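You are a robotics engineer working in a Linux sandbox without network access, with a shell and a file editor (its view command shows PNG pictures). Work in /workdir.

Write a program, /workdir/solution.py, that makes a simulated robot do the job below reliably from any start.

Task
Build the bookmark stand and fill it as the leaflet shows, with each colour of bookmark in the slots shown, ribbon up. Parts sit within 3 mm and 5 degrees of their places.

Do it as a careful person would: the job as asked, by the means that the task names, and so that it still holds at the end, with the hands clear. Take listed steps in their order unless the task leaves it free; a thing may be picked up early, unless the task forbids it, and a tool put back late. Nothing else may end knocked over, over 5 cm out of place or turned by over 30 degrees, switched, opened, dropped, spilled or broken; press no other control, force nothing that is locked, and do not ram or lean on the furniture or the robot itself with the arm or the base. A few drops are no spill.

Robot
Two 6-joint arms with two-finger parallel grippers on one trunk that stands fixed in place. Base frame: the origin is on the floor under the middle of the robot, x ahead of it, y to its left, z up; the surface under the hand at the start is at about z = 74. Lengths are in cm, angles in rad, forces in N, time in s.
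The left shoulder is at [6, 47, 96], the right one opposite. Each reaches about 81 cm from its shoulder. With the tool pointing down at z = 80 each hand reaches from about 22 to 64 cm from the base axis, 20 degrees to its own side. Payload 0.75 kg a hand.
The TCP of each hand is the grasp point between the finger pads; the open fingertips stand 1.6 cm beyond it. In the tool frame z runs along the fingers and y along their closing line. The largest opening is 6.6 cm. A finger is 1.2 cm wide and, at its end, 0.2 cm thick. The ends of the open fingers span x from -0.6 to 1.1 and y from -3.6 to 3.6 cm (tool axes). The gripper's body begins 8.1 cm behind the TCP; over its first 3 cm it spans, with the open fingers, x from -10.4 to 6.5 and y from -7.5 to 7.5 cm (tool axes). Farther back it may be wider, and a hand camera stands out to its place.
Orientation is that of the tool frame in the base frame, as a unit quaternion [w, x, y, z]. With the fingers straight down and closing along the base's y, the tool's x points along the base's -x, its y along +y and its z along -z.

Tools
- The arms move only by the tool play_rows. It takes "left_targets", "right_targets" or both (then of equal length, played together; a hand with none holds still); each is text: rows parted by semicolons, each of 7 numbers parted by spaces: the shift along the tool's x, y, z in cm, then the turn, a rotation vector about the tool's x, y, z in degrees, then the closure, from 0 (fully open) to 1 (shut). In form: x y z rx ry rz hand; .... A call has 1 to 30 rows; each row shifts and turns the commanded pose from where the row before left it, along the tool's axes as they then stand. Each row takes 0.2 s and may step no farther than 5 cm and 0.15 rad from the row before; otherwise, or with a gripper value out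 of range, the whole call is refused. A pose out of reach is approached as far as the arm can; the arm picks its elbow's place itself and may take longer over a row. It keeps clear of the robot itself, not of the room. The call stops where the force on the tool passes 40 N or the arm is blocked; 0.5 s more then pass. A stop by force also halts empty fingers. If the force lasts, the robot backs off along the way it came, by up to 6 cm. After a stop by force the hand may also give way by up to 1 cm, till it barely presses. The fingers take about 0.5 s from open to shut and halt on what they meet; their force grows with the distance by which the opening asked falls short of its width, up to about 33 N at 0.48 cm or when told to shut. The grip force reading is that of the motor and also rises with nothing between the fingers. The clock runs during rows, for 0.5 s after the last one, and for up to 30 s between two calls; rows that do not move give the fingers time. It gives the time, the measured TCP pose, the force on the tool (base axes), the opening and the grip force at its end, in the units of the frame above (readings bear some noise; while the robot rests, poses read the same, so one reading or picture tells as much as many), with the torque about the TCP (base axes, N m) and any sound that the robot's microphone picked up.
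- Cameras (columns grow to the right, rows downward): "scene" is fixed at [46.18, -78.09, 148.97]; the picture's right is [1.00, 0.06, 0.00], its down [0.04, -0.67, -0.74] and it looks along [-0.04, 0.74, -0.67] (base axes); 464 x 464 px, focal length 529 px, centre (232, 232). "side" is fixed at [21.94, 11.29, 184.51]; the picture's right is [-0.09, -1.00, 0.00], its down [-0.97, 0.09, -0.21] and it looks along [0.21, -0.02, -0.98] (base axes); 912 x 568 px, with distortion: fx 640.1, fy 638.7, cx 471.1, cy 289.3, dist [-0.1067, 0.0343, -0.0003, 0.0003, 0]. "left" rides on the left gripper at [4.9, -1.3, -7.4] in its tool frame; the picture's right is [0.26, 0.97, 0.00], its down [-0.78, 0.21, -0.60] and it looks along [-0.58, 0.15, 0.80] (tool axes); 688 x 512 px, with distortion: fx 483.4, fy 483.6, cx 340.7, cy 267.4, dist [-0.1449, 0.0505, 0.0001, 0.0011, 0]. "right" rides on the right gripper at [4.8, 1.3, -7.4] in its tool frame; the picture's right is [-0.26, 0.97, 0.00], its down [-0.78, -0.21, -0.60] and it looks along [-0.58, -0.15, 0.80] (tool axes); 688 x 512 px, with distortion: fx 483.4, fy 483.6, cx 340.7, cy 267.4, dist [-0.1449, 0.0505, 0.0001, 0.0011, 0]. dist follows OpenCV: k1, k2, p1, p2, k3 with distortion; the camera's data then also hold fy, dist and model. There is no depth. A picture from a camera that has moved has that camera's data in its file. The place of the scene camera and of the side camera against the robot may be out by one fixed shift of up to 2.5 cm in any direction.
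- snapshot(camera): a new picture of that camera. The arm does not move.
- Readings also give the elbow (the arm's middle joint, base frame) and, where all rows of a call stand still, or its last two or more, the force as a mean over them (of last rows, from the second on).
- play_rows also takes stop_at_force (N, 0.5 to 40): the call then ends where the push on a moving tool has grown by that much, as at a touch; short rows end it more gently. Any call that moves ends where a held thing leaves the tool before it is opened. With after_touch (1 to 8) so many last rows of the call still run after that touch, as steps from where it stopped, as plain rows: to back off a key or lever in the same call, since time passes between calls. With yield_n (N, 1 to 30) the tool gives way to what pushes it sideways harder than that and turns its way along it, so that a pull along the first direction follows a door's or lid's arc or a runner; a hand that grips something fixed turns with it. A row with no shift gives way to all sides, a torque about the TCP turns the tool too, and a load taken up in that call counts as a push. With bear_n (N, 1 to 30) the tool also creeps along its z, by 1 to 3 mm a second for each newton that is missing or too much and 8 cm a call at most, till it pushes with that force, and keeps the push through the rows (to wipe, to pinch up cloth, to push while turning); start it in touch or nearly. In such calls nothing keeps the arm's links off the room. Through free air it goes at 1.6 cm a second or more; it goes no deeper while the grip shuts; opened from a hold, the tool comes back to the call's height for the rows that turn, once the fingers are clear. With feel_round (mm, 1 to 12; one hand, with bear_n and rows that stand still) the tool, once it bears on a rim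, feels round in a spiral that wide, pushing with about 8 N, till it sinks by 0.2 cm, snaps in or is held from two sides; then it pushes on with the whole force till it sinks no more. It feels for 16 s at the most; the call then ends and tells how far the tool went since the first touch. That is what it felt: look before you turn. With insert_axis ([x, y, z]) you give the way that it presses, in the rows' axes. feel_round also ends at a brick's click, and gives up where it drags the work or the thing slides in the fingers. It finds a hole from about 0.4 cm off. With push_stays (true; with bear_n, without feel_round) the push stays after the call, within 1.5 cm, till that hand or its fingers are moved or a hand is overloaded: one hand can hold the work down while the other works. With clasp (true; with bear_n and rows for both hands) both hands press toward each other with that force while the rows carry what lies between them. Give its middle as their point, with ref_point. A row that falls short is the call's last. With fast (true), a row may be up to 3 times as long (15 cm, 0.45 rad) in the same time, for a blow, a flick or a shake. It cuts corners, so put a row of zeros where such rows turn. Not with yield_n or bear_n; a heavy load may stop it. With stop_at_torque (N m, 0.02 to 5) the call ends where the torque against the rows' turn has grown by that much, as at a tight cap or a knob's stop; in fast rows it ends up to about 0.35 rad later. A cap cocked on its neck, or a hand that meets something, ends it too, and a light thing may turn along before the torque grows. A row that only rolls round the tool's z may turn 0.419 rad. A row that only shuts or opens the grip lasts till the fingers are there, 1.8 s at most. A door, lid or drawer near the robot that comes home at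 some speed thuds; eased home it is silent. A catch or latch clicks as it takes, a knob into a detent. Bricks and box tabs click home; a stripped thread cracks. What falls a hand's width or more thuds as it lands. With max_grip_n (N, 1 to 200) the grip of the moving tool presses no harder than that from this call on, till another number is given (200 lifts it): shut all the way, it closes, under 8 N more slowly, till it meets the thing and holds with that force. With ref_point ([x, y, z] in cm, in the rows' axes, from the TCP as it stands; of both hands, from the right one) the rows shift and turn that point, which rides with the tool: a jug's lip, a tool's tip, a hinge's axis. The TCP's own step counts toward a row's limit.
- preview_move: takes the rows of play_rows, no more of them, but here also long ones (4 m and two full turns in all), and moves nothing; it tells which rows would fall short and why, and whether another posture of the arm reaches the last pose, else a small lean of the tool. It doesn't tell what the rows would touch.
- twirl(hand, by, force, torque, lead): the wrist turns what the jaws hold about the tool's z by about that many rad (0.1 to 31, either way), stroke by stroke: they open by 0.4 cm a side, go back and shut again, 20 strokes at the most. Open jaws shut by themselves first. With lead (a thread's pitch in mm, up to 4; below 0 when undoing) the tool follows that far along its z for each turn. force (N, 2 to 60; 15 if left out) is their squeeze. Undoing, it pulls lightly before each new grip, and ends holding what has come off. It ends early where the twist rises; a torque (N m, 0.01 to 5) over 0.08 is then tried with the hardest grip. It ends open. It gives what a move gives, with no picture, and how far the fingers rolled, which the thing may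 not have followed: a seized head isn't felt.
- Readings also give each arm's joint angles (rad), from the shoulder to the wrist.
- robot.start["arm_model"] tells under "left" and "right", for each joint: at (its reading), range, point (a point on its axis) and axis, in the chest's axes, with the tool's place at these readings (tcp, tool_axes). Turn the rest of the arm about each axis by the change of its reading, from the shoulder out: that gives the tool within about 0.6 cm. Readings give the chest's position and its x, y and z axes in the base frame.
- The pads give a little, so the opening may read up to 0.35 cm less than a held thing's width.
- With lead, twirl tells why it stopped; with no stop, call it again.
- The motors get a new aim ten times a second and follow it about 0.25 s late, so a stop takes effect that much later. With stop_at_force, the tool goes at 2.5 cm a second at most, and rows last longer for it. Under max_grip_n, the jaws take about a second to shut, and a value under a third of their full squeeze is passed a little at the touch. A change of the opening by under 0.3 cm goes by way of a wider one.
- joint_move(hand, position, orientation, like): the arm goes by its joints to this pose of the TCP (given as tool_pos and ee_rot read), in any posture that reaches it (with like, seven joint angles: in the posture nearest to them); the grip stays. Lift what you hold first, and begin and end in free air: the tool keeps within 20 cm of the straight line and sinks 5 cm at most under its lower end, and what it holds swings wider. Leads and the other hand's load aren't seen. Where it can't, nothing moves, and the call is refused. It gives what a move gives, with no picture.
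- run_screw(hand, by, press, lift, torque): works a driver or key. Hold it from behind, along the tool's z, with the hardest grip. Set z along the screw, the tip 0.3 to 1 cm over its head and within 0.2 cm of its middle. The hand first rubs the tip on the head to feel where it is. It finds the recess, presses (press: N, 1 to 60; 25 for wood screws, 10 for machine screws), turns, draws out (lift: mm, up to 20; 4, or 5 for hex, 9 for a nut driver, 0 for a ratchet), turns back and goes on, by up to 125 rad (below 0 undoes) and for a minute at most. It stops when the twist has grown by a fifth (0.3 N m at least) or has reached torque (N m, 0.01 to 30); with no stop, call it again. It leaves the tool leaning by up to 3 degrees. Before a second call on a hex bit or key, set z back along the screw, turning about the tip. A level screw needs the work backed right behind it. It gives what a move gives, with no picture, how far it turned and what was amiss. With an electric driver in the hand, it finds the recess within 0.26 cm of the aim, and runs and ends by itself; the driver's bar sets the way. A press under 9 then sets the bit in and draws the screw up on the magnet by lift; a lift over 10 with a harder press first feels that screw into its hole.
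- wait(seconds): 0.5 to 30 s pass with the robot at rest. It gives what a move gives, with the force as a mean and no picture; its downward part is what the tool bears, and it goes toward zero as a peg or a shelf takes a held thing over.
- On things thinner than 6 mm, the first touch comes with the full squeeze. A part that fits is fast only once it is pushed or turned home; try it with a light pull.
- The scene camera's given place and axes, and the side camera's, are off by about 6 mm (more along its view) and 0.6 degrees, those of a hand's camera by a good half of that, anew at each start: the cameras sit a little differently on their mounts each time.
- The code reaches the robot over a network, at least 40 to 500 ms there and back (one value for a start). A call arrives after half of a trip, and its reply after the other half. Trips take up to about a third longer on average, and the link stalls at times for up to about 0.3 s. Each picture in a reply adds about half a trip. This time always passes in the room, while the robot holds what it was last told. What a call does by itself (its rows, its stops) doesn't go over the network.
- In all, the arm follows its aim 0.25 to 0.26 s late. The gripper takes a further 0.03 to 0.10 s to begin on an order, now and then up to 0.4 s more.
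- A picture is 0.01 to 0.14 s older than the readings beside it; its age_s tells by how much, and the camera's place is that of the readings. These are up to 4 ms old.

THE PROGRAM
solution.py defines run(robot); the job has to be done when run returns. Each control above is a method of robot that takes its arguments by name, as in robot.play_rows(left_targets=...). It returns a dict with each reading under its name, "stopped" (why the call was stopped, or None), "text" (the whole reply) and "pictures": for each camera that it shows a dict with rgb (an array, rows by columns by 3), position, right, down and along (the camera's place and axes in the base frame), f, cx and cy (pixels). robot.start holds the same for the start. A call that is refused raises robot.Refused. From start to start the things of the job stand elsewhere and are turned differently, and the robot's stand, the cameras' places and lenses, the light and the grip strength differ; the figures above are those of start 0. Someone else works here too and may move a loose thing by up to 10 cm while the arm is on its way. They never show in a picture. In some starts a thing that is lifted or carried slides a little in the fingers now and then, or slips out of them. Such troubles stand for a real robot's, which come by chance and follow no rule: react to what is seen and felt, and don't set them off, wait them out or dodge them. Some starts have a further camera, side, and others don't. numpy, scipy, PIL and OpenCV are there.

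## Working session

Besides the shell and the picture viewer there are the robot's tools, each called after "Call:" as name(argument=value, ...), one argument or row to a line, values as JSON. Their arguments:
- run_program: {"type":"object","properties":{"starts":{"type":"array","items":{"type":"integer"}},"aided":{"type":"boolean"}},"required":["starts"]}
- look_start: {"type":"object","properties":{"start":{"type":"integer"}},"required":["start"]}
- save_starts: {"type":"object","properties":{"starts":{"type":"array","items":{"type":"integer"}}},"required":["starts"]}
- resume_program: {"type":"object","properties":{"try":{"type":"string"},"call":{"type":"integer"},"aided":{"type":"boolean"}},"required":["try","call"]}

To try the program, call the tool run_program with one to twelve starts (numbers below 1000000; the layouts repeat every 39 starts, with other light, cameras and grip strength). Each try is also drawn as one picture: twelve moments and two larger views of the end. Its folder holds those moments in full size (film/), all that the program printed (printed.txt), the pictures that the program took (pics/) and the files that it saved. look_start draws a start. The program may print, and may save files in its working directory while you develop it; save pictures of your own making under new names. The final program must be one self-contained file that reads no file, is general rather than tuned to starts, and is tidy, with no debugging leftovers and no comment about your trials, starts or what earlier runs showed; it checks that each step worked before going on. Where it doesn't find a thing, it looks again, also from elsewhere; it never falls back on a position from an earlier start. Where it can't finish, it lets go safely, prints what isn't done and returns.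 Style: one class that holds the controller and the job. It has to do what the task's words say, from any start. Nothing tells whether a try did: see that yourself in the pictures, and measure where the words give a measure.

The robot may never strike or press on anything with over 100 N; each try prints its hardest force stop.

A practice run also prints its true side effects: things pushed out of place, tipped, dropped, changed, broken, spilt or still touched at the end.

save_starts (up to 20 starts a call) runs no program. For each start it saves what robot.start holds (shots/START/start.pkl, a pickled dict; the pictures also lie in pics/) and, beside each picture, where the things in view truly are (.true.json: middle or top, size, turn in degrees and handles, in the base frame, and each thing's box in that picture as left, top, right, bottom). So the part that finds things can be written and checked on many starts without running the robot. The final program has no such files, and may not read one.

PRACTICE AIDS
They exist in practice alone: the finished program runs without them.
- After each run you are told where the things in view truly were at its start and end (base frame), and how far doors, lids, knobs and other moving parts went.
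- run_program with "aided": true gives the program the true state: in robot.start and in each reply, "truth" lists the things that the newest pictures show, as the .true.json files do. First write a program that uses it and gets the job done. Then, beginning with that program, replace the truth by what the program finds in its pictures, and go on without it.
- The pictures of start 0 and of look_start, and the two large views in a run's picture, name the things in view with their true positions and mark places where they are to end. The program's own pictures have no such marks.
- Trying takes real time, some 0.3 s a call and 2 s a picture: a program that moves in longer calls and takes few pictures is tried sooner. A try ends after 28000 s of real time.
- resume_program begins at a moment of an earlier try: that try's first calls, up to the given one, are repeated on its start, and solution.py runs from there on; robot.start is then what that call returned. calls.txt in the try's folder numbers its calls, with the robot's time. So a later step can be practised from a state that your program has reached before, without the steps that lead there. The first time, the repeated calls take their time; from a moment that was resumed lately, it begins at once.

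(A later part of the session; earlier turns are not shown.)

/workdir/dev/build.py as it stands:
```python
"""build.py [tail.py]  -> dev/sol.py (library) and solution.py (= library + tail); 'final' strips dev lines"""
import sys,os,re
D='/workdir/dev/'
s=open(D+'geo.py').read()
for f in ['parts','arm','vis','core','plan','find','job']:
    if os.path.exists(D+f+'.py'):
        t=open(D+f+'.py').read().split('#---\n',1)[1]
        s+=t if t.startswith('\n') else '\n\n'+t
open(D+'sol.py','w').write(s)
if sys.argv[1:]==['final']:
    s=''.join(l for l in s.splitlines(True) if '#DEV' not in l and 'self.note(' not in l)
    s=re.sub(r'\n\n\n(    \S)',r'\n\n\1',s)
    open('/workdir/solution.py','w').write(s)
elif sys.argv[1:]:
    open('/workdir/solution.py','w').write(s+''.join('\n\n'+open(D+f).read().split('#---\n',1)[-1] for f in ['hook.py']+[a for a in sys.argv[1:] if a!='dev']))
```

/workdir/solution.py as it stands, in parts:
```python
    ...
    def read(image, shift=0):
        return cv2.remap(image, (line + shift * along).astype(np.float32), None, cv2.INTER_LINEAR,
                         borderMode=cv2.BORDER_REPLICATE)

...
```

```bash
cd /workdir/dev; cat find.py; cat hook.py
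```

```text
#---

    # ------------------------------------------------------------ finding things

    def lay_out_kit(self):
        """Enters the things of the kit; the rack, the holder and the loose parts are yet to be found."""
        self.add("rack", None, np.eye(4), ROUGH, rack_shape())
        for name, x in (("side 1", -7.2), ("side 2", 7.2)):
            self.add(name, "rack", flat(x, 9.4, 3.8), spread(0.1, 0.06, 0.06, 1, 0.5, 0.4), side_shape())
        for name, y, height, colour in (("sign", 0.8, 4.0, "rose"), ("back board", 5.0, 5.6, "sky")):
            self.add(name, "rack", flat(0, y, 0.8), spread(0.2, 0.06, 0.03, 1.5, 0.1, 0.3),
                     shape(*notched(0.2, height, 1.0), colour))
        self.add("holder", None, np.eye(4), ROUGH, holder_shape())
        for index, name in enumerate(BOOKMARKS):
            self.add(name, "holder", flat((index % 4 - 1.5) * 5.8, 9 * (index // 4) - 4.5, 1.0),
                     spread(0.08, 0.06, 0.03, 1.5, 0.4, 0.8), bookmark_shape(" ".join(PALETTE)))
        self.add("base", None, np.eye(4), ROUGH, base_shape())
        for name in RAILS:
            self.add(name, None, np.eye(4), ROUGH, rail_shape())
        for name in ("rack", "holder", "base", *RAILS):
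            self.nodes[name].lost = True

    def missing(self):
        return [name for name, node in self.nodes.items() if node.lost]

    def guesses(self, view, name):
        """Poses and shapes that a search by colour suggests for a thing. A fallen rail may lie anyhow, on anything."""
        node, last_place = self.nodes[name], self.where(name)
        bodies, heights, tilts, count = [node.shape], [0.4 * (name in RAILS)], [np.eye(4)], 3
        if node.tumbled:
            bodies = [rolled(rail_shape(), roll) for roll in (0, 90, 180, -90)]
            heights, tilts, count = [0.4, 2, 3.8, 5.6], [tipped(node.shape, roll) for roll in (0, -30, 30)], 1
        taken = np.zeros_like(view.covered)
        for other in self.things():
            body = self.nodes[other].shape
            if other in RAILS or body.colour != "white" and not node.tumbled:
                paint(taken, view, apply(self.relative(other, view.camera), body.points))
        members = [(self.nodes[member].shape, self.relative(member, name)) for member in self.family(name)]
        poses = [last_place] if last_place[2, 3] > 0 else []
        for height in heights:
            rest = flat(0, 0, TABLE + height)
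            spots = search_colours(view, self.where(view.camera), taken, members, rest, self.rng, count)
            if last_place[2, 3] > 0:  # a thing that looks alike from both sides keeps the way it was taken to face
                spots = [spot @ HALF_TURN if spot[:3, 0] @ last_place[:3, 0] < 0 else spot for spot in spots]
            poses += [spot @ tilt for spot, tilt in product(spots, tilts)]
        return product(poses, bodies)

    def suppose(self, name, pose, body, view):
        """Puts a thing where a search by colour saw it, which tells nothing along the line of sight."""
        lying = (1.2, 9, 7) if self.nodes[name].tumbled else (0.4, 3, 1.5) if name in RAILS else (0.02, 0.05, 0.05)
        self.add(name, None, pose, spread(30, 30, *lying, 90), body)
        eye = self.relative(view.camera, name)[:3, 3]
        toward_eye = adjoint(twist((0, 0, 0, np.arctan2(eye[1], eye[2]) * self.nodes[name].tumbled, 0, 0)))
        self.absorb(toward_eye @ self.sensitivity(name, view.camera), inv(spread(1, 0.8, 1e4, 1e4, 1e4, 3)), JITTER)

    def discover(self, view, name):
        """Searches a picture for a thing and what rides on it."""
        node, last_place, doubt, found = self.nodes[name], self.where(name), self.doubt.copy(), []
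        twins = [self.relative(rail, view.camera) for rail in RAILS if name in RAILS and self.known(rail)]
        match = 0.28 if self.family(name)[1:] else 0.55
        for pose, body in self.guesses(view, name):
            self.suppose(name, pose, body, view)
            fit = None
            for _ in range(2):
                fit = self.try_fit(view, name, ROUGH, together=True, start=fit and fit.pose)
                self.note("cand", name + "/%d" % body.roll, pose[2, 3], pose, fit)
                if not fit or any(norm((inv(twin) @ fit.pose)[:3, 3] * (0.1, 1, 1)) < 1.5 for twin in twins):
                    break
                whole = fit.share > 0.7 and fit.amount > 70 and fit.weakest > 0.55 if node.tumbled else fit.share > 0.45
                level = (self.where(view.camera) @ fit.pose)[2, 2] > 0.66
                if fit.good and whole and level and fit.edges * fit.colour > match:
                    found.append((fit.edges * fit.colour * fit.share, pose, body, fit))
                if fit.edges > 0.8 or fit.colour < 0.35:
                    break
        node.pose, node.lost, self.doubt = last_place, True, doubt
        if found:
            _, pose, body, fit = max(found, key=lambda item: item[0])
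            self.suppose(name, pose, body, view)
            self.correct(name, view.camera, fit.pose, fit.information, ROUGH)
            self.update(view, self.family(name))
            if name == "rack" and "room" not in self.nodes:
                self.add("room", None, flat(*self.where("rack")[:3, 3], -90), JITTER)

    def refit(self, view, name, slack):
        """Looks for a thing farther round its place; tells whether it is there."""
        for scale in (1, 9):
            fit = self.try_fit(view, name, scale * slack + ROUGH, together=True)
            if fit and fit.good and (fit.weakest > 0.3 or self.nodes[name].shape.colour == "blue"):
                self.note("refit", name, inv(self.relative(name, view.camera)) @ fit.pose, fit.edges, fit.weakest)
                self.loosen(name, scale * slack)
                self.correct(name, view.camera, fit.pose, fit.information, ROUGH)
                self.update(view, self.family(name))
                return True
        return False

    def sees(self, view, name, slack):
        """Whether a picture shows a thing at its place or near it."""
        fit = view.fits.get(name)
        return bool(fit) and (fit.good or fit.amount > 30 and self.refit(view, name, slack))

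    def find_ends(self, view, name):
        """A rail's edges also fit a slot or two farther on, so its estimate is slid to where its colour ends."""
        body, pose, old = self.nodes[name].shape, self.relative(name, view.camera), view.fits[name]
        points = apply(pose, np.array(list(product(np.linspace(-23, 23, 350), (-0.9, 0.9), (0.3, 1.9)))))
        others, pixels = self.scene(view, [name]), project(view, points)
        plain = in_picture(view, pixels) & (pick(view.covered, pixels) == 0) & ~hidden(points, others)
        plain &= ~hidden(9 * points, [other for other in others if other[0].colour == body.colour])
        votes, shifts = 2 * likeness(pick(view.chroma, pixels[plain]), body.colour) - 1, np.linspace(-10, 10, 41)
        poses = [pose @ frame((shift, 0, 0)) for shift in shifts]
        scores = [votes @ hidden(9 * points[plain], [(body, slid)]) for slid in poses] - 4 * np.abs(shifts)
        if scores.max() > max(scores[len(scores) // 2] + 8 * np.sign(old.weakest - 0.4), 0):
            best, slack = np.argmax(scores), spread(0.5, 0.1, 0.1, 0.5, 0.5, 0.5)
            fit = self.try_fit(view, name, slack, start=poses[best])
            self.note("ends", name, shifts[best], scores[20], scores[best], np.array([old.edges, old.colour, old.weakest]), fit and np.array([fit.good, fit.edges, fit.colour, fit.weakest]))
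            if fit and fit.good and fit.edges * fit.colour * fit.weakest > 1.2 * old.edges * old.colour * old.weakest:
                self.nodes[name].pose = self.nodes[name].pose @ frame((shifts[best], 0, 0))
                self.loosen(name, slack)
                self.update(view, [name])

    def count_colours(self, view):
        """Adds up, for each bookmark in the holder, how much of it shows each colour."""
        if not any(fit.good for name, fit in view.fits.items() if name in self.family("holder")):
            return
        for name in self.family("holder")[1:]:
            body, pose = self.nodes[name].shape, self.relative(name, view.camera)
            inside = np.zeros_like(view.covered)
            paint(inside, view, apply(pose, box_corners(body.low[0], body.high[0])))
            inside = cv2.erode(inside, np.ones((7, 7))) > view.covered
            points = apply(pose, surface_points(body, 400, self.rng))
            pixels = project(view, points[~hidden(points, self.scene(view))])
            chroma = pick(view.chroma, pixels[in_picture(view, pixels) & pick(inside, pixels)])
            self.votes[BOOKMARKS.index(name)] += [likeness(chroma * (1, 1, 0), colour) @ (1 - chroma[:, 2])
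                                                  for colour in PALETTE]

    def sort_bookmarks(self):
        """Names the bookmarks' colours, two of each, looking from more sides while two could be mistaken."""
        for heading, pitch in ((0, 45), (50, 35), (-50, 35), (100, 50), (-100, 50), (140, 60), (-140, 60)):
            self.look_at("right", apply(self.where("holder"), (0, 0, 8)), 36 - abs(heading) / 10, heading, pitch)
            shares = self.votes / (self.votes.sum(1, keepdims=True) + 20)
            colours = linear_sum_assignment(np.tile(shares, 2), maximize=True)[1] % len(PALETTE)
            leads = shares[range(len(colours)), colours][:, None] - shares[:, colours]
            for name, colour in zip(BOOKMARKS, colours):
                self.nodes[name].shape.colour = PALETTE[colour]
            self.note("colours", heading, colours, shares[range(8), colours])
            if (leads + leads.T)[colours[:, None] != colours].min() > 0.5:
                return

    def look(self, hand, sought=None):
        """Takes a picture, corrects the estimate with it and searches it for what has moved or is missing.

        A thing counts as moved if much of its outline is amiss; the one sought, unless most of it is in place.
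        """
        for name in BOOKMARKS:
            if self.nodes[name].parent == "base":
                self.loosen(name, SWAY)
        view = self.update(self.snap(hand))
        for name in self.things():
            fits = [view.fits[member] for member in self.family(name) if member in view.fits]
            found = sum(fit.amount for fit in fits if fit.good)
            amiss = sum(fit.amount for fit in fits if not fit.good and not fit.faint)
            if self.nodes[name].parent is None and amiss >= (found if sought in self.family(name) else 70 + 3 * found):
                self.nodes[name].lost = not self.refit(view, name, spread(0.5, 0.5, 0.01, 0.02, 0.02, 2))
        for name in self.missing():
            self.discover(view, name)
        for name in RAILS:
            if name in view.fits and self.known(name) and self.nodes[name].parent in (None, OTHER[hand]):
                self.find_ends(view, name)
        self.count_colours(view)
        return view

    def look_at(self, hand, points, distance, heading=None, pitch=55, avoid=()):
        pose = self.viewpoint(hand, np.array(points, float, ndmin=2), distance, heading, pitch, avoid)
        if pose is None:
            return None
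        self.travel(hand, pose)
        return self.look(hand)
#---
import pickle as _pk, time as _time, traceback as _tb, copy as _copy, os as _os
np.set_printoptions(linewidth=220, suppress=True, precision=2, legacy='1.25')
_TN = {'rack': ('wood parts board', 1.9), 'holder': ('bookmark holder', 1.6), 'base': ('stand base', .7), 'side': ('stepped side', 2.3),
       'rail': ('slotted rail', 1.1), 'sign': ('pink sign', 2), 'back': ('back board', 2.8), 'bookmark': (' bookmark', 7.7)}
_DEG = np.array([1, 1, 1, 57.3, 57.3, 57.3])
class Tap:
    def __init__(s, robot):
        s.r = robot; s.start = robot.start; s.Refused = robot.Refused; s.n = 0; s.truth = robot.start.get('truth'); s.f = open('log.txt', 'w', buffering=1); s.clock = 0; s.t0 = _time.time()
    def log(s, *a): print('%d|%.0f|' % (s.n, s.clock), *a, file=s.f)
    def snapshot(s, camera):
        r = s.r.snapshot(camera=camera); s.n += 1; s.pic = r['pictures'][camera]; s.truth = r.get('truth'); return r
    def __getattr__(s, k):
        def call(**kw):
            r = getattr(s.r, k)(**kw); s.n += 1; s.clock = r.get('clock', s.clock)
            extra = [l for l in r['text'].split('\n') if not l.startswith(('left_', 'right_', 'chest', 'clock', 'left joints', 'right joints'))]
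            if extra or r.get('stopped'): s.log('TEXT', extra or r.get('stopped'))
            return r
        return call
class Dev(BookmarkStand):
    def __init__(s, robot):
        s.depth = 0; _os.makedirs('st', exist_ok=True); super().__init__(Tap(robot))
    def note(s, *a):
        if isinstance(a[0], str) and a[0] == 'STEP': _pk.dump(s.state(), open('st/step%d.state' % s.robot.n, 'wb'))
        if isinstance(a[0], str) and a[0] == 'cand':
            f = a[4]; a = (a[0], a[1], '%.2f' % a[2], a[3][:2, 3], '%.0f' % yaw_of(a[3]), f and 'e%.2f c%.2f sh%.2f su%.1f' % (f.edges, f.colour, f.share, f.surprise))
        s.robot.log(*[round(float(x), 3) if isinstance(x, float) else untwist(x) * _DEG if isinstance(x, np.ndarray) and x.shape == (4, 4) else x for x in a])
    def state(s):
        d = {k: v for k, v in vars(s).items() if k not in ('robot', 'nodes', 'arms', 'reading')}
        d['reading'] = {k: v for k, v in s.reading.items() if k not in ('pictures', 'truth')}
        d['nodes'] = {n: Record(**{**vars(v), 'shape': v.shape and v.shape.colour, 'roll': v.shape and v.shape.roll}) for n, v in s.nodes.items()}
        d['arms'] = {h: Record(**{**vars(a), 'view': Record(cast=a.view.cast)}) for h, a in s.arms.items()}
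        return d
    def snap(s, hand):
        d = _pk.dumps(s.state()); v = super().snap(hand); p = dict(s.robot.pic); p['rgb'] = cv2.imencode('.png', p['rgb'], [cv2.IMWRITE_PNG_COMPRESSION, 1])[1]
        _pk.dump((hand, d, p, s.robot.truth), open('st/%04d.pkl' % s.robot.n, 'wb')); return v
    def play(s, hand, commands, **kw):
        a = s.arms[hand]; rec = dict(n=s.robot.n, hand=hand, q0=a.angles.copy(), c0=inverse(a.links, a.command), c=inverse(a.links, np.array(commands)), way=a.way.copy(), learnt=a.learnt.copy(), held=s.held(hand), by=[f.name for f in _tb.extract_stack(limit=5)][:-1])
        try: return super().play(hand, commands, **kw)
        finally:
            rec.update(q1=a.angles.copy(), F=s.reading[hand + '_contact_force'], o=s.reading[hand + '_opening']); _pk.dump(rec, open('moves.pkl', 'ab'))
    def finish(s): s.build(); s.persist(s.retire); s.note('DONE', [t.label for t in s.steps if not t.done])
    def true(s, n):
        key, dz = _TN[n.split()[0]]; T = s.where(n); c = apply(T, (0, 0, dz))
        t = [x for x in s.robot.truth or [] if x['name'].endswith(key)]
        if not t: return ''
        x = min(t, key=lambda x: norm(c - x['centre'])); e = c - x['centre']
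        return '(%.1f %.1f %.1f y%.0f t%d/%.0f)' % (*e, wrap(yaw_of(T) - x['yaw'], 180), x['tilt'], np.degrees(np.arccos(min(1, T[2, 2]))))
    def update(s, view, names=None):
        v = super().update(view, names)
        s.robot.log('SEE', view.camera[0], '; '.join('%s%s %.2f/%.2f/%.2f/%.0f/%.1f%s' % ('' if f.good else '!', n.replace('bookmark ', 'bm'), f.edges, f.weakest, f.colour, f.amount, f.surprise, s.true(n)) for n, f in v.fits.items() if not names or n in names))
        return v
def run(robot):
    try:
        if robot.start.get('clock', 9) > 1:
            d = _pk.load(open(open('/workdir/dev/resume.txt').read().strip(), 'rb'))
            s = Dev.__new__(Dev); st = _pk.load(open('/workdir/shots/0/start.pkl', 'rb')); s0 = BookmarkStand(Record(start=st)); vars(s).update(vars(s0)); vars(s).update(d); s.robot = Tap(robot); _os.makedirs('st', exist_ok=True)
            for n, v in s.nodes.items():
                if v.shape: v.shape = Record(**{**vars(s0.nodes[n].shape), 'colour': v.shape})
            s.steps = [Record(**{**vars(a), "part": b.part, "pose": b.pose, "done": b.done}) for a, b in zip(leaflet_steps(), s.steps)]
            s.finish()
        else:
            s = Dev(robot); s.work()
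    except Exception: s.robot.log(_tb.format_exc()); print(_tb.format_exc()[-150:])
    s.robot.log('END real %.0f cpu %.0f' % (_time.time() - s.robot.t0, _time.process_time()))
```

```bash
cd /workdir/dev; python3 build.py final; cd ..; wc -l solution.py; awk 'length>120' solution.py | wc -l; grep -n -i "note(\|truth\|#DEV\|pickle\|open(" solution.py; python3 -m pyflakes solution.py 2>&1 | head; python3 -c "import ast;ast.parse(open('solution.py').read())"; cp solution.py dev/keep_final_040.py
```

```text
1897 solution.py
0
python3.13: No module named pyflakes
```

Call:
run_program(
  starts=[126,127,128,129,130,131,132,133,134,135,136,160],
)

```text
start 126: the program ran to its end; ended at 1160 s after 621 calls; force stops 0; side effects: none; picture: runs/040_start126/film.png
truly, at the start (base frame, cm): bookmark stand base middle [40.4, 2.4, 74.7], turned 94.0 degrees; stepped side middle [63.9, 39.7, 80.1], turned -90.0 degrees; stepped side middle [63.9, 25.3, 80.1], turned -90.0 degrees; slotted rail middle [49.0, 31.9, 75.9], turned 77.0 degrees; slotted rail middle [40.2, 31.5, 75.1], turned -94.0 degrees; pink sign middle [55.3, 32.5, 76.8], turned -90.0 degrees; blue back board middle [59.5, 32.5, 77.6], turned -90.0 degrees; green bookmark middle [58.2, -29.9, 82.7], turned -90.0 degrees; pink bookmark middle [49.2, -35.7, 82.7], turned -90.0 degrees; yellow bookmark middle [48.9, -18.3, 82.7], turned -90.0 degrees; blue bookmark middle [57.9, -24.1, 82.7], turned -90.0 degrees; yellow bookmark middle [58.2, -35.7, 82.7], turned -90.0 degrees; blue bookmark middle [49.2, -29.9, 82.7], turned -90.0 degrees; green bookmark middle [49.2, -24.1, 82.7], turned -90.0 degrees; pink bookmark middle [58.2, -18.3, 82.7], turned -90.0 degrees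; wood parts board middle [54.5, 32.5, 75.9], turned -90.0 degrees
truly, at the end (base frame, cm): bookmark stand base middle [30.2, 4.2, 74.7], turned 92.0 degrees; stepped side middle [30.5, -7.0, 77.7], turned 2.0 degrees; stepped side middle [29.8, 15.4, 77.7], turned 2.0 degrees; slotted rail middle [28.0, 4.2, 77.3], turned -89.0 degrees; slotted rail middle [33.6, 4.3, 80.5], turned 92.0 degrees; pink sign middle [24.7, 4.0, 77.6], turned -88.0 degrees; blue back board middle [35.5, 4.3, 81.4], turned -88.0 degrees; green bookmark middle [33.4, 1.7, 87.8], turned 92.0 degrees; pink bookmark middle [27.8, 6.7, 84.6], turned 91.0 degrees; yellow bookmark middle [28.2, 1.7, 84.6], turned 91.0 degrees; blue bookmark middle [33.7, 6.8, 87.8], turned -88.0 degrees; yellow bookmark middle [33.6, 12.0, 87.8], turned -88.0 degrees; blue bookmark middle [28.1, -3.6, 84.6], turned 90.0 degrees; green bookmark middle [27.6, 11.9, 84.6], turned 91.0 degrees; pink bookmark middle [33.6, -3.3, 87.8], turned 92.0 degrees; bookmark holder middle [53.4, -27.0, 75.6], turned -90.0 degrees
The stand is built and filled.

start 127: the program ran to its end; ended at 1156 s after 582 calls; force stops 0; side effects: none; picture: runs/040_start127/film.png
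truly, at the start (base frame, cm): bookmark stand base middle [51.9, -6.2, 74.7], turned -179.0 degrees; stepped side middle [63.3, 35.9, 80.1], turned -89.0 degrees; stepped side middle [63.6, 21.5, 80.1], turned -89.0 degrees; slotted rail middle [50.1, 17.9, 75.9], turned -89.0 degrees; slotted rail middle [34.8, 19.4, 75.1], turned 77.0 degrees; pink sign middle [54.9, 28.6, 76.8], turned -89.0 degrees; blue back board middle [59.1, 28.6, 77.6], turned -89.0 degrees; green bookmark middle [58.6, -34.6, 82.7], turned -87.0 degrees; pink bookmark middle [50.0, -40.9, 82.7], turned -87.0 degrees; yellow bookmark middle [48.7, -23.5, 82.7], turned -87.0 degrees; blue bookmark middle [58.0, -28.8, 82.7], turned -87.0 degrees; yellow bookmark middle [59.0, -40.4, 82.7], turned -87.0 degrees; blue bookmark middle [49.7, -35.1, 82.7], turned -87.0 degrees; green bookmark middle [49.3, -29.3, 82.7], turned -87.0 degrees; pink bookmark middle [58.0, -23.0, 82.7], turned -87.0 degrees
truly, at the end (base frame, cm): bookmark stand base middle [29.4, 3.8, 74.7], turned -92.0 degrees; stepped side middle [29.1, -7.4, 77.7], turned -2.0 degrees; stepped side middle [29.8, 15.0, 77.7], turned -2.0 degrees; slotted rail middle [32.9, 3.7, 80.5], turned 88.0 degrees; slotted rail middle [27.3, 3.9, 77.3], turned -92.0 degrees; pink sign middle [24.1, 4.0, 77.6], turned -92.0 degrees; blue back board middle [34.8, 3.6, 81.4], turned -92.0 degrees; green bookmark middle [32.8, 1.3, 87.8], turned 89.0 degrees; pink bookmark middle [27.4, 6.5, 84.6], turned 87.0 degrees; yellow bookmark middle [27.1, 1.4, 84.6], turned 88.0 degrees; blue bookmark middle [33.0, 6.4, 87.8], turned 89.0 degrees; yellow bookmark middle [33.1, 11.4, 87.8], turned 89.0 degrees; blue bookmark middle [27.1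, -3.7, 84.6], turned 87.0 degrees; green bookmark middle [27.7, 11.6, 84.6], turned 88.0 degrees; pink bookmark middle [32.6, -4.0, 87.8], turned 88.0 degrees; bookmark holder middle [53.9, -32.0, 75.6], turned -87.0 degrees
Trouble: the rail 1 has moved.
Trouble: the right arm was stopped on its way: None.
The stand is built and filled.

start 128: the program ran to its end; ended at 1304 s after 603 calls; force stops 0; side effects: none; picture: runs/040_start128/film.png
truly, at the start (base frame, cm): bookmark stand base middle [48.5, 1.7, 74.7], turned -83.0 degrees; stepped side middle [58.9, 39.7, 80.1], turned -90.0 degrees; stepped side middle [58.9, 25.3, 80.1], turned -90.0 degrees; slotted rail middle [40.3, 32.5, 75.9], turned -90.0 degrees; slotted rail middle [32.6, 22.9, 75.1], turned 87.0 degrees; pink sign middle [50.3, 32.5, 76.8], turned -90.0 degrees; blue back board middle [54.5, 32.5, 77.6], turned -90.0 degrees; green bookmark middle [53.2, -29.9, 82.7], turned -90.0 degrees; pink bookmark middle [44.2, -35.7, 82.7], turned -90.0 degrees; yellow bookmark middle [43.8, -18.3, 82.7], turned -90.0 degrees; blue bookmark middle [52.8, -24.1, 82.7], turned -90.0 degrees; yellow bookmark middle [53.2, -35.7, 82.7], turned -90.0 degrees; blue bookmark middle [44.2, -29.9, 82.7], turned -90.0 degrees; green bookmark middle [44.2, -24.1, 82.7], turned -90.0 degrees; pink bookmark middle [53.2, -18.3, 82.7], turned -90.0 degrees; wood parts board middle [49.5, 32.5, 75.9], turned -90.0 degrees
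truly, at the end (base frame, cm): bookmark stand base middle [29.3, 3.9, 74.7], turned -88.0 degrees; stepped side middle [29.7, -7.3, 77.7], turned 2.0 degrees; stepped side middle [29.0, 15.1, 77.7], turned 2.0 degrees; slotted rail middle [32.8, 4.1, 80.5], turned -88.0 degrees; slotted rail middle [27.2, 3.8, 77.3], turned 92.0 degrees; pink sign middle [24.0, 3.7, 77.6], turned -88.0 degrees; blue back board middle [34.7, 4.1, 81.4], turned -88.0 degrees; green bookmark middle [32.7, 1.5, 87.8], turned 92.0 degrees; pink bookmark middle [26.9, 6.3, 84.6], turned 92.0 degrees; yellow bookmark middle [27.5, 1.3, 84.6], turned 92.0 degrees; blue bookmark middle [32.5, 6.6, 87.8], turned 92.0 degrees; yellow bookmark middle [32.6, 11.8, 87.8], turned 92.0 degrees; blue bookmark middle [27.4, -3.7, 84.6], turned 91.0 degrees; green bookmark middle [27.3, 11.4, 84.6], turned 92.0 degrees; pink bookmark middle [32.7, -3.5, 87.8], turned 92.0 degrees; bookmark holder middle [48.5, -27.0, 75.6], turned -90.0 degrees
The stand is built and filled.

start 129: the program ran to its end; ended at 965 s after 504 calls; force stops 0; side effects: none; picture: runs/040_start129/film.png
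truly, at the start (base frame, cm): bookmark stand base middle [44.7, 1.5, 74.7], turned 94.0 degrees; stepped side middle [58.9, 39.7, 80.1], turned -90.0 degrees; stepped side middle [58.9, 25.3, 80.1], turned -90.0 degrees; slotted rail middle [36.5, 34.6, 75.8], turned 52.0 degrees; slotted rail middle [30.3, 7.2, 75.1], turned -87.0 degrees; pink sign middle [50.3, 32.5, 76.8], turned -90.0 degrees; blue back board middle [54.5, 32.5, 77.6], turned -90.0 degrees; green bookmark middle [53.2, -29.9, 82.7], turned -90.0 degrees; pink bookmark middle [44.2, -35.7, 82.7], turned -90.0 degrees; yellow bookmark middle [43.9, -18.3, 82.7], turned -90.0 degrees; blue bookmark middle [52.9, -24.1, 82.7], turned -90.0 degrees; yellow bookmark middle [53.2, -35.7, 82.7], turned -90.0 degrees; blue bookmark middle [44.2, -29.9, 82.7], turned -90.0 degrees; green bookmark middle [44.2, -24.1, 82.7], turned -90.0 degrees; pink bookmark middle [53.2, -18.3, 82.7], turned -90.0 degrees; wood parts board middle [49.5, 32.5, 75.9], turned -90.0 degrees
truly, at the end (base frame, cm): bookmark stand base middle [29.5, 3.9, 74.7], turned 92.0 degrees; stepped side middle [29.8, -7.3, 77.7], turned 2.0 degrees; stepped side middle [29.2, 15.1, 77.7], turned 2.0 degrees; slotted rail middle [33.0, 4.0, 80.5], turned -88.0 degrees; slotted rail middle [27.3, 3.8, 77.3], turned 91.0 degrees; pink sign middle [24.2, 3.7, 77.6], turned -89.0 degrees; blue back board middle [34.9, 4.0, 81.4], turned -88.0 degrees; green bookmark middle [33.2, 1.5, 87.8], turned 92.0 degrees; pink bookmark middle [27.3, 6.4, 84.6], turned 90.0 degrees; yellow bookmark middle [27.4, 1.3, 84.6], turned 90.0 degrees; blue bookmark middle [32.9, 6.6, 87.8], turned 92.0 degrees; yellow bookmark middle [32.8,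 11.6, 87.8], turned 92.0 degrees; blue bookmark middle [27.5, -3.8, 84.6], turned 90.0 degrees; green bookmark middle [27.0, 11.5, 84.6], turned 91.0 degrees; pink bookmark middle [33.4, -3.5, 87.8], turned 92.0 degrees; bookmark holder middle [48.5, -27.0, 75.6], turned -90.0 degrees
Trouble: the holder came up with the bookmark 2.
The stand is built and filled.

start 130: the program ran to its end; ended at 1045 s after 535 calls; force stops 0; side effects: none; picture: runs/040_start130/film.png
truly, at the start (base frame, cm): bookmark stand base middle [46.0, 9.8, 74.7], turned -105.0 degrees; stepped side middle [63.9, 49.7, 80.1], turned -90.0 degrees; stepped side middle [63.9, 35.3, 80.1], turned -90.0 degrees; slotted rail middle [34.8, 43.0, 75.1], turned 63.0 degrees; slotted rail middle [50.7, 42.5, 75.9], turned -90.0 degrees; pink sign middle [55.3, 42.5, 76.8], turned -90.0 degrees; blue back board middle [59.5, 42.5, 77.6], turned -90.0 degrees; green bookmark middle [59.1, -22.6, 82.7], turned -84.0 degrees; pink bookmark middle [50.8, -29.4, 82.7], turned -84.0 degrees; yellow bookmark middle [48.6, -12.1, 82.7], turned -84.0 degrees; blue bookmark middle [58.2, -16.9, 82.7], turned -84.0 degrees; yellow bookmark middle [59.8, -28.4, 82.7], turned -84.0 degrees; blue bookmark middle [50.2, -23.6, 82.7], turned -84.0 degrees; green bookmark middle [49.5, -17.9, 82.7], turned -84.0 degrees; pink bookmark middle [57.8, -11.1, 82.7], turned -84.0 degrees; wood parts board middle [54.5, 42.5, 75.9], turned -90.0 degrees
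truly, at the end (base frame, cm): bookmark stand base middle [29.4, 3.8, 74.7], turned -89.0 degrees; stepped side middle [29.2, 15.0, 77.7], turned 1.0 degrees; stepped side middle [29.6, -7.4, 77.7], turned 1.0 degrees; slotted rail middle [27.2, 3.8, 77.3], turned -89.0 degrees; slotted rail middle [32.8, 3.9, 80.5], turned -89.0 degrees; pink sign middle [24.0, 3.7, 77.6], turned -89.0 degrees; blue back board middle [34.7, 3.9, 81.4], turned -89.0 degrees; green bookmark middle [32.8, 1.4, 87.8], turned -89.0 degrees; pink bookmark middle [26.9, 6.3, 84.6], turned 91.0 degrees; yellow bookmark middle [27.4, 1.2, 84.6], turned 91.0 degrees; blue bookmark middle [32.7, 6.5, 87.8], turned -89.0 degrees; yellow bookmark middle [32.5, 11.6, 87.8], turned -89.0 degrees; blue bookmark middle [27.1, -3.8, 84.6], turned 91.0 degrees; green bookmark middle [26.8, 11.4, 84.6], turned 91.0 degrees; pink bookmark middle [33.1, -3.7, 87.8], turned -89.0 degrees; wood parts board middle [54.8, 42.5, 75.9], turned -90.0 degrees
Trouble: the base has moved.
The stand is built and filled.

start 131: the program ran to its end; ended at 1203 s after 585 calls; force stops 0; side effects: none; picture: runs/040_start131/film.png
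truly, at the start (base frame, cm): bookmark stand base middle [43.1, 5.7, 74.7], turned -22.0 degrees; stepped side middle [58.9, 44.7, 80.1], turned -90.0 degrees; stepped side middle [58.9, 30.3, 80.1], turned -90.0 degrees; slotted rail middle [36.9, 45.5, 75.7], turned -106.0 degrees; slotted rail middle [45.7, 37.5, 75.9], turned -90.0 degrees; pink sign middle [50.3, 37.5, 76.8], turned -90.0 degrees; blue back board middle [54.5, 37.5, 77.6], turned -90.0 degrees; green bookmark middle [54.5, -26.2, 82.7], turned -79.0 degrees; pink bookmark middle [46.7, -33.6, 82.7], turned -79.0 degrees; yellow bookmark middle [43.2, -16.6, 82.7], turned -79.0 degrees; blue bookmark middle [53.1, -20.6, 82.7], turned -79.0 degrees; yellow bookmark middle [55.6, -31.9, 82.7], turned -79.0 degrees; blue bookmark middle [45.6, -27.9, 82.7], turned -79.0 degrees; green bookmark middle [44.6, -22.2, 82.7], turned -79.0 degrees; pink bookmark middle [52.4, -14.8, 82.7], turned -79.0 degrees; wood parts board middle [49.5, 37.5, 75.9], turned -90.0 degrees
truly, at the end (base frame, cm): bookmark stand base middle [29.3, 3.8, 74.7], turned -87.0 degrees; stepped side middle [29.9, -7.4, 77.7], turned 3.0 degrees; stepped side middle [28.8, 15.0, 77.7], turned 3.0 degrees; slotted rail middle [32.8, 4.0, 80.5], turned 93.0 degrees; slotted rail middle [27.2, 3.7, 77.3], turned -87.0 degrees; pink sign middle [24.0, 3.5, 77.6], turned -87.0 degrees; blue back board middle [34.7, 4.1, 81.4], turned -87.0 degrees; green bookmark middle [33.0, 1.5, 87.8], turned 93.0 degrees; pink bookmark middle [27.0, 6.2, 84.6], turned 92.0 degrees; yellow bookmark middle [27.4, 1.2, 84.6], turned 93.0 degrees; blue bookmark middle [32.5, 6.5, 87.8], turned 93.0 degrees; yellow bookmark middle [32.2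, 11.6, 87.8], turned 93.0 degrees; blue bookmark middle [27.3, -3.8, 84.6], turned 93.0 degrees; green bookmark middle [26.6, 11.4, 84.6], turned 93.0 degrees; pink bookmark middle [33.3, -3.6, 87.8], turned 93.0 degrees; wood parts board middle [49.5, 37.5, 75.9], turned -90.0 degrees
The stand is built and filled.

start 132: the program ran to its end; ended at 1153 s after 565 calls; force stops 0; side effects: none; picture: runs/040_start132/film.png
truly, at the start (base frame, cm): bookmark stand base middle [44.1, 5.9, 74.7], turned 137.0 degrees; stepped side middle [63.8, 44.3, 80.1], turned -89.0 degrees; stepped side middle [64.1, 29.9, 80.1], turned -89.0 degrees; slotted rail middle [39.2, 40.3, 75.6], turned 126.0 degrees; slotted rail middle [50.7, 36.8, 75.9], turned -89.0 degrees; pink sign middle [55.3, 36.9, 76.8], turned -89.0 degrees; blue back board middle [59.5, 37.0, 77.6], turned -89.0 degrees; green bookmark middle [58.2, -24.9, 82.7], turned -90.0 degrees; pink bookmark middle [49.2, -30.7, 82.7], turned -90.0 degrees; yellow bookmark middle [48.8, -13.3, 82.7], turned -90.0 degrees; blue bookmark middle [57.8, -19.1, 82.7], turned -90.0 degrees; yellow bookmark middle [58.2, -30.7, 82.7], turned -90.0 degrees; blue bookmark middle [49.2, -24.9, 82.7], turned -90.0 degrees; green bookmark middle [49.2, -19.1, 82.7], turned -90.0 degrees; pink bookmark middle [58.2, -13.3, 82.7], turned -90.0 degrees; wood parts board middle [54.5, 36.9, 75.9], turned -89.0 degrees
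truly, at the end (base frame, cm): bookmark stand base middle [29.9, 4.1, 74.7], turned 93.0 degrees; stepped side middle [30.4, -7.1, 77.7], turned 3.0 degrees; stepped side middle [29.4, 15.3, 77.7], turned 3.0 degrees; slotted rail middle [33.3, 4.3, 80.5], turned 92.0 degrees; slotted rail middle [27.7, 4.0, 77.3], turned 93.0 degrees; pink sign middle [24.5, 3.9, 77.6], turned -88.0 degrees; blue back board middle [35.3, 4.3, 81.4], turned -87.0 degrees; green bookmark middle [33.3, 1.8, 87.8], turned -88.0 degrees; pink bookmark middle [27.8, 6.5, 84.6], turned 93.0 degrees; yellow bookmark middle [28.1, 1.4, 84.6], turned 92.0 degrees; blue bookmark middle [33.4, 6.8, 87.8], turned -88.0 degrees; yellow bookmark middle [33.0, 12.0, 87.8], turned -87.0 degrees; blue bookmark middle [28.4, -3.6, 84.6], turned 93.0 degrees; green bookmark middle [27.5, 11.6, 84.6], turned 93.0 degrees; pink bookmark middle [33.9, -3.4, 87.8], turned -88.0 degrees; wood parts board middle [54.5, 36.9, 75.9], turned -89.0 degrees
Trouble: the right arm was stopped on its way: None.
The stand is built and filled.

start 133: the program ran to its end; ended at 923 s after 561 calls; force stops 0; side effects: none; picture: runs/040_start133/film.png
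truly, at the start (base frame, cm): bookmark stand base middle [41.0, 2.7, 74.7], turned 129.0 degrees; stepped side middle [58.9, 39.7, 80.1], turned -90.0 degrees; stepped side middle [58.9, 25.3, 80.1], turned -90.0 degrees; slotted rail middle [31.3, 31.5, 75.1], turned 103.0 degrees; slotted rail middle [39.8, 30.7, 75.9], turned -87.0 degrees; pink sign middle [50.3, 32.5, 76.8], turned -90.0 degrees; blue back board middle [54.5, 32.5, 77.6], turned -90.0 degrees; green bookmark middle [53.2, -29.9, 82.7], turned -90.0 degrees; pink bookmark middle [44.2, -35.7, 82.7], turned -90.0 degrees; yellow bookmark middle [43.8, -18.3, 82.7], turned -90.0 degrees; blue bookmark middle [52.8, -24.1, 82.7], turned -90.0 degrees; yellow bookmark middle [53.2, -35.7, 82.7], turned -90.0 degrees; blue bookmark middle [44.2, -29.9, 82.7], turned -90.0 degrees; green bookmark middle [44.2, -24.1, 82.7], turned -90.0 degrees; pink bookmark middle [53.2, -18.3, 82.7], turned -90.0 degrees; bookmark holder middle [48.5, -27.0, 75.6], turned -90.0 degrees
truly, at the end (base frame, cm): bookmark stand base middle [29.6, 4.1, 74.7], turned 92.0 degrees; stepped side middle [29.9, -7.0, 77.7], turned 2.0 degrees; stepped side middle [29.3, 15.3, 77.7], turned 2.0 degrees; slotted rail middle [27.4, 4.1, 77.3], turned -88.0 degrees; slotted rail middle [33.0, 4.3, 80.5], turned 92.0 degrees; pink sign middle [24.2, 4.0, 77.6], turned -88.0 degrees; blue back board middle [35.0, 4.3, 81.4], turned -88.0 degrees; green bookmark middle [33.2, 1.7, 87.8], turned -88.0 degrees; pink bookmark middle [27.6, 6.6, 84.6], turned -88.0 degrees; yellow bookmark middle [27.4, 1.6, 84.6], turned -88.0 degrees; blue bookmark middle [33.1, 6.9, 87.8], turned -88.0 degrees; yellow bookmark middle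 [32.8, 11.9, 87.8], turned -88.0 degrees; blue bookmark middle [27.5, -3.6, 84.6], turned -89.0 degrees; green bookmark middle [27.2, 11.8, 84.6], turned -89.0 degrees; pink bookmark middle [33.5, -3.3, 87.8], turned -88.0 degrees; bookmark holder middle [48.5, -27.0, 75.6], turned -90.0 degrees
The stand is built and filled.

start 134: the program ran to its end; ended at 1069 s after 535 calls; force stops 0; side effects: none; picture: runs/040_start134/film.png
truly, at the start (base frame, cm): bookmark stand base middle [44.2, -4.1, 74.7], turned -173.0 degrees; stepped side middle [58.9, 39.7, 80.1], turned -90.0 degrees; stepped side middle [58.9, 25.3, 80.1], turned -90.0 degrees; slotted rail middle [38.6, 19.8, 75.9], turned 76.0 degrees; slotted rail middle [45.7, 32.5, 75.9], turned -90.0 degrees; pink sign middle [50.3, 32.5, 76.8], turned -90.0 degrees; blue back board middle [54.5, 32.5, 77.6], turned -90.0 degrees; green bookmark middle [54.2, -31.5, 82.7], turned -83.0 degrees; pink bookmark middle [46.0, -38.4, 82.7], turned -83.0 degrees; yellow bookmark middle [43.5, -21.1, 82.7], turned -83.0 degrees; blue bookmark middle [53.2, -25.7, 82.7], turned -83.0 degrees; yellow bookmark middle [55.0, -37.2, 82.7], turned -83.0 degrees; blue bookmark middle [45.3, -32.6, 82.7], turned -83.0 degrees; green bookmark middle [44.6, -26.9, 82.7], turned -83.0 degrees; pink bookmark middle [52.7, -19.9, 82.7], turned -83.0 degrees; wood parts board middle [49.5, 32.5, 75.9], turned -90.0 degrees
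truly, at the end (base frame, cm): bookmark stand base middle [29.7, 3.9, 74.7], turned -93.0 degrees; stepped side middle [29.2, -7.3, 77.7], turned -3.0 degrees; stepped side middle [30.3, 15.1, 77.7], turned -3.0 degrees; slotted rail middle [27.6, 4.0, 77.3], turned 87.0 degrees; slotted rail middle [33.2, 3.8, 80.5], turned -93.0 degrees; pink sign middle [24.4, 4.2, 77.6], turned -93.0 degrees; blue back board middle [35.1, 3.6, 81.4], turned -93.0 degrees; green bookmark middle [33.2, 1.3, 87.8], turned 87.0 degrees; pink bookmark middle [27.9, 6.6, 84.6], turned 87.0 degrees; yellow bookmark middle [27.4, 1.6, 84.6], turned 86.0 degrees; blue bookmark middle [33.0, 6.4, 87.8], turned 87.0 degrees; yellow bookmark middle [33.6, 11.5, 87.8], turned 88.0 degrees; blue bookmark middle [27.1, -3.6, 84.6], turned 87.0 degrees; green bookmark middle [28.0, 11.7, 84.6], turned 86.0 degrees; pink bookmark middle [32.9, -3.8, 87.8], turned 87.0 degrees; bookmark holder middle [49.2, -29.2, 75.6], turned -83.0 degrees
Trouble: the base has moved.
The stand is built and filled.

start 135: the program ran to its end; ended at 1295 s after 619 calls; force stops 0; side effects: none; picture: runs/040_start135/film.png
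truly, at the start (base frame, cm): bookmark stand base middle [41.6, 10.8, 74.7], turned -19.0 degrees; stepped side middle [58.9, 49.7, 80.1], turned -90.0 degrees; stepped side middle [58.9, 35.3, 80.1], turned -90.0 degrees; slotted rail middle [40.3, 42.5, 75.9], turned -90.0 degrees; slotted rail middle [45.7, 42.5, 75.9], turned -90.0 degrees; pink sign middle [50.3, 42.5, 76.8], turned -90.0 degrees; blue back board middle [54.5, 42.5, 77.6], turned -90.0 degrees; green bookmark middle [53.4, -20.3, 82.7], turned -86.0 degrees; pink bookmark middle [44.7, -26.7, 82.7], turned -86.0 degrees; yellow bookmark middle [43.3, -9.4, 82.7], turned -86.0 degrees; blue bookmark middle [52.7, -14.6, 82.7], turned -86.0 degrees; yellow bookmark middle [53.7, -26.1, 82.7], turned -86.0 degrees; blue bookmark middle [44.4, -20.9, 82.7], turned -86.0 degrees; green bookmark middle [44.0, -15.1, 82.7], turned -86.0 degrees; pink bookmark middle [52.6, -8.8, 82.7], turned -86.0 degrees; wood parts board middle [49.5, 42.5, 75.9], turned -90.0 degrees
truly, at the end (base frame, cm): bookmark stand base middle [29.2, 4.0, 74.7], turned -90.0 degrees; stepped side middle [29.2, -7.2, 77.7], turned 0.0 degrees; stepped side middle [29.1, 15.2, 77.7], turned 0.0 degrees; slotted rail middle [32.5, 4.0, 80.5], turned -90.0 degrees; slotted rail middle [26.9, 4.0, 77.3], turned -90.0 degrees; pink sign middle [23.7, 3.9, 77.6], turned -90.0 degrees; blue back board middle [34.5, 4.0, 81.4], turned -90.0 degrees; green bookmark middle [32.3, 1.4, 87.8], turned -90.0 degrees; pink bookmark middle [26.7, 6.6, 84.6], turned -90.0 degrees; yellow bookmark middle [27.1, 1.5, 84.6], turned -90.0 degrees; blue bookmark middle [32.3, 6.6, 87.8], turned -90.0 degrees; yellow bookmark middle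 [32.5, 11.6, 87.8], turned -90.0 degrees; blue bookmark middle [27.0, -3.7, 84.6], turned -90.0 degrees; green bookmark middle [27.1, 11.7, 84.6], turned -90.0 degrees; pink bookmark middle [32.3, -3.6, 87.8], turned -90.0 degrees; wood parts board middle [49.5, 42.5, 75.9], turned -90.0 degrees
The stand is built and filled.

start 136: the program ran to its end; ended at 1184 s after 661 calls; force stops 0; side effects: none; picture: runs/040_start136/film.png
truly, at the start (base frame, cm): bookmark stand base middle [42.9, 4.8, 74.7], turned 26.0 degrees; stepped side middle [58.9, 44.7, 80.1], turned -90.0 degrees; stepped side middle [58.9, 30.3, 80.1], turned -90.0 degrees; slotted rail middle [28.7, 39.2, 75.1], turned 91.0 degrees; slotted rail middle [45.7, 37.5, 75.9], turned -90.0 degrees; pink sign middle [50.3, 37.5, 76.8], turned -90.0 degrees; blue back board middle [54.5, 37.5, 77.6], turned -90.0 degrees; green bookmark middle [53.2, -24.9, 82.7], turned -90.0 degrees; pink bookmark middle [44.2, -30.7, 82.7], turned -90.0 degrees; yellow bookmark middle [43.8, -13.3, 82.7], turned -90.0 degrees; blue bookmark middle [52.8, -19.1, 82.7], turned -90.0 degrees; yellow bookmark middle [53.2, -30.7, 82.7], turned -90.0 degrees; blue bookmark middle [44.2, -24.9, 82.7], turned -90.0 degrees; green bookmark middle [44.2, -19.1, 82.7], turned -90.0 degrees; pink bookmark middle [53.2, -13.3, 82.7], turned -90.0 degrees; wood parts board middle [49.5, 37.5, 75.9], turned -90.0 degrees
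truly, at the end (base frame, cm): bookmark stand base middle [29.7, 3.9, 74.7], turned 88.0 degrees; stepped side middle [29.3, -7.3, 77.7], turned -2.0 degrees; stepped side middle [30.1, 15.1, 77.7], turned -2.0 degrees; slotted rail middle [27.5, 4.0, 77.3], turned -92.0 degrees; slotted rail middle [33.1, 3.8, 80.5], turned -92.0 degrees; pink sign middle [24.3, 4.2, 77.6], turned -92.0 degrees; blue back board middle [35.1, 3.8, 81.4], turned -92.0 degrees; green bookmark middle [32.8, 1.3, 87.8], turned 88.0 degrees; pink bookmark middle [27.9, 6.5, 84.6], turned 88.0 degrees; yellow bookmark middle [27.7, 1.4, 84.6], turned 88.0 degrees; blue bookmark middle [33.0, 6.4, 87.8], turned 88.0 degrees; yellow bookmark middle [33.6, 11.4, 87.8], turned 88.0 degrees; blue bookmark middle [27.5, -3.7, 84.6], turned 88.0 degrees; green bookmark middle [28.0, 11.5, 84.6], turned 88.0 degrees; pink bookmark middle [33.0, -4.0, 87.8], turned 88.0 degrees; wood parts board middle [49.4, 37.5, 75.9], turned -90.0 degrees
Trouble: the rail 2 has moved.
The stand is built and filled.

start 160: the program ran to its end; ended at 1030 s after 520 calls; force stops 0; side effects: none; picture: runs/040_start160/film.png
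truly, at the start (base frame, cm): bookmark stand base middle [53.2, -6.4, 74.7], turned -88.0 degrees; stepped side middle [63.9, 34.7, 80.1], turned -90.0 degrees; stepped side middle [63.9, 20.3, 80.1], turned -90.0 degrees; slotted rail middle [34.2, -0.1, 75.1], turned 57.0 degrees; slotted rail middle [43.0, 32.7, 75.9], turned 53.0 degrees; pink sign middle [55.3, 27.5, 76.8], turned -90.0 degrees; blue back board middle [59.5, 27.5, 77.6], turned -90.0 degrees; green bookmark middle [58.1, -37.0, 82.7], turned -91.0 degrees; pink bookmark middle [49.1, -42.7, 82.7], turned -91.0 degrees; yellow bookmark middle [48.9, -25.3, 82.7], turned -91.0 degrees; blue bookmark middle [57.9, -31.2, 82.7], turned -91.0 degrees; yellow bookmark middle [58.1, -42.8, 82.7], turned -91.0 degrees; blue bookmark middle [49.1, -36.9, 82.7], turned -91.0 degrees; green bookmark middle [49.2, -31.1, 82.7], turned -91.0 degrees; pink bookmark middle [58.2, -25.4, 82.7], turned -91.0 degrees; bookmark holder middle [53.5, -34.0, 75.6], turned -91.0 degrees
truly, at the end (base frame, cm): bookmark stand base middle [29.1, 3.5, 74.7], turned -88.0 degrees; stepped side middle [29.4, -7.6, 77.7], turned 2.0 degrees; stepped side middle [28.8, 14.8, 77.7], turned 2.0 degrees; slotted rail middle [26.9, 3.5, 77.3], turned -88.0 degrees; slotted rail middle [32.5, 3.6, 80.5], turned -88.0 degrees; pink sign middle [23.7, 3.4, 77.6], turned -88.0 degrees; blue back board middle [34.5, 3.7, 81.4], turned -88.0 degrees; green bookmark middle [32.4, 1.0, 87.8], turned 92.0 degrees; pink bookmark middle [26.7, 6.1, 84.6], turned 92.0 degrees; yellow bookmark middle [26.9, 0.9, 84.6], turned 92.0 degrees; blue bookmark middle [32.6, 6.2, 87.8], turned 92.0 degrees; yellow bookmark middle [32.3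, 11.3, 87.8], turned 92.0 degrees; blue bookmark middle [27.3, -4.2, 84.6], turned 92.0 degrees; green bookmark middle [27.0, 11.1, 84.6], turned 92.0 degrees; pink bookmark middle [32.7, -4.0, 87.8], turned 92.0 degrees; bookmark holder middle [53.5, -34.0, 75.6], turned -91.0 degrees
The stand is built and filled.
```

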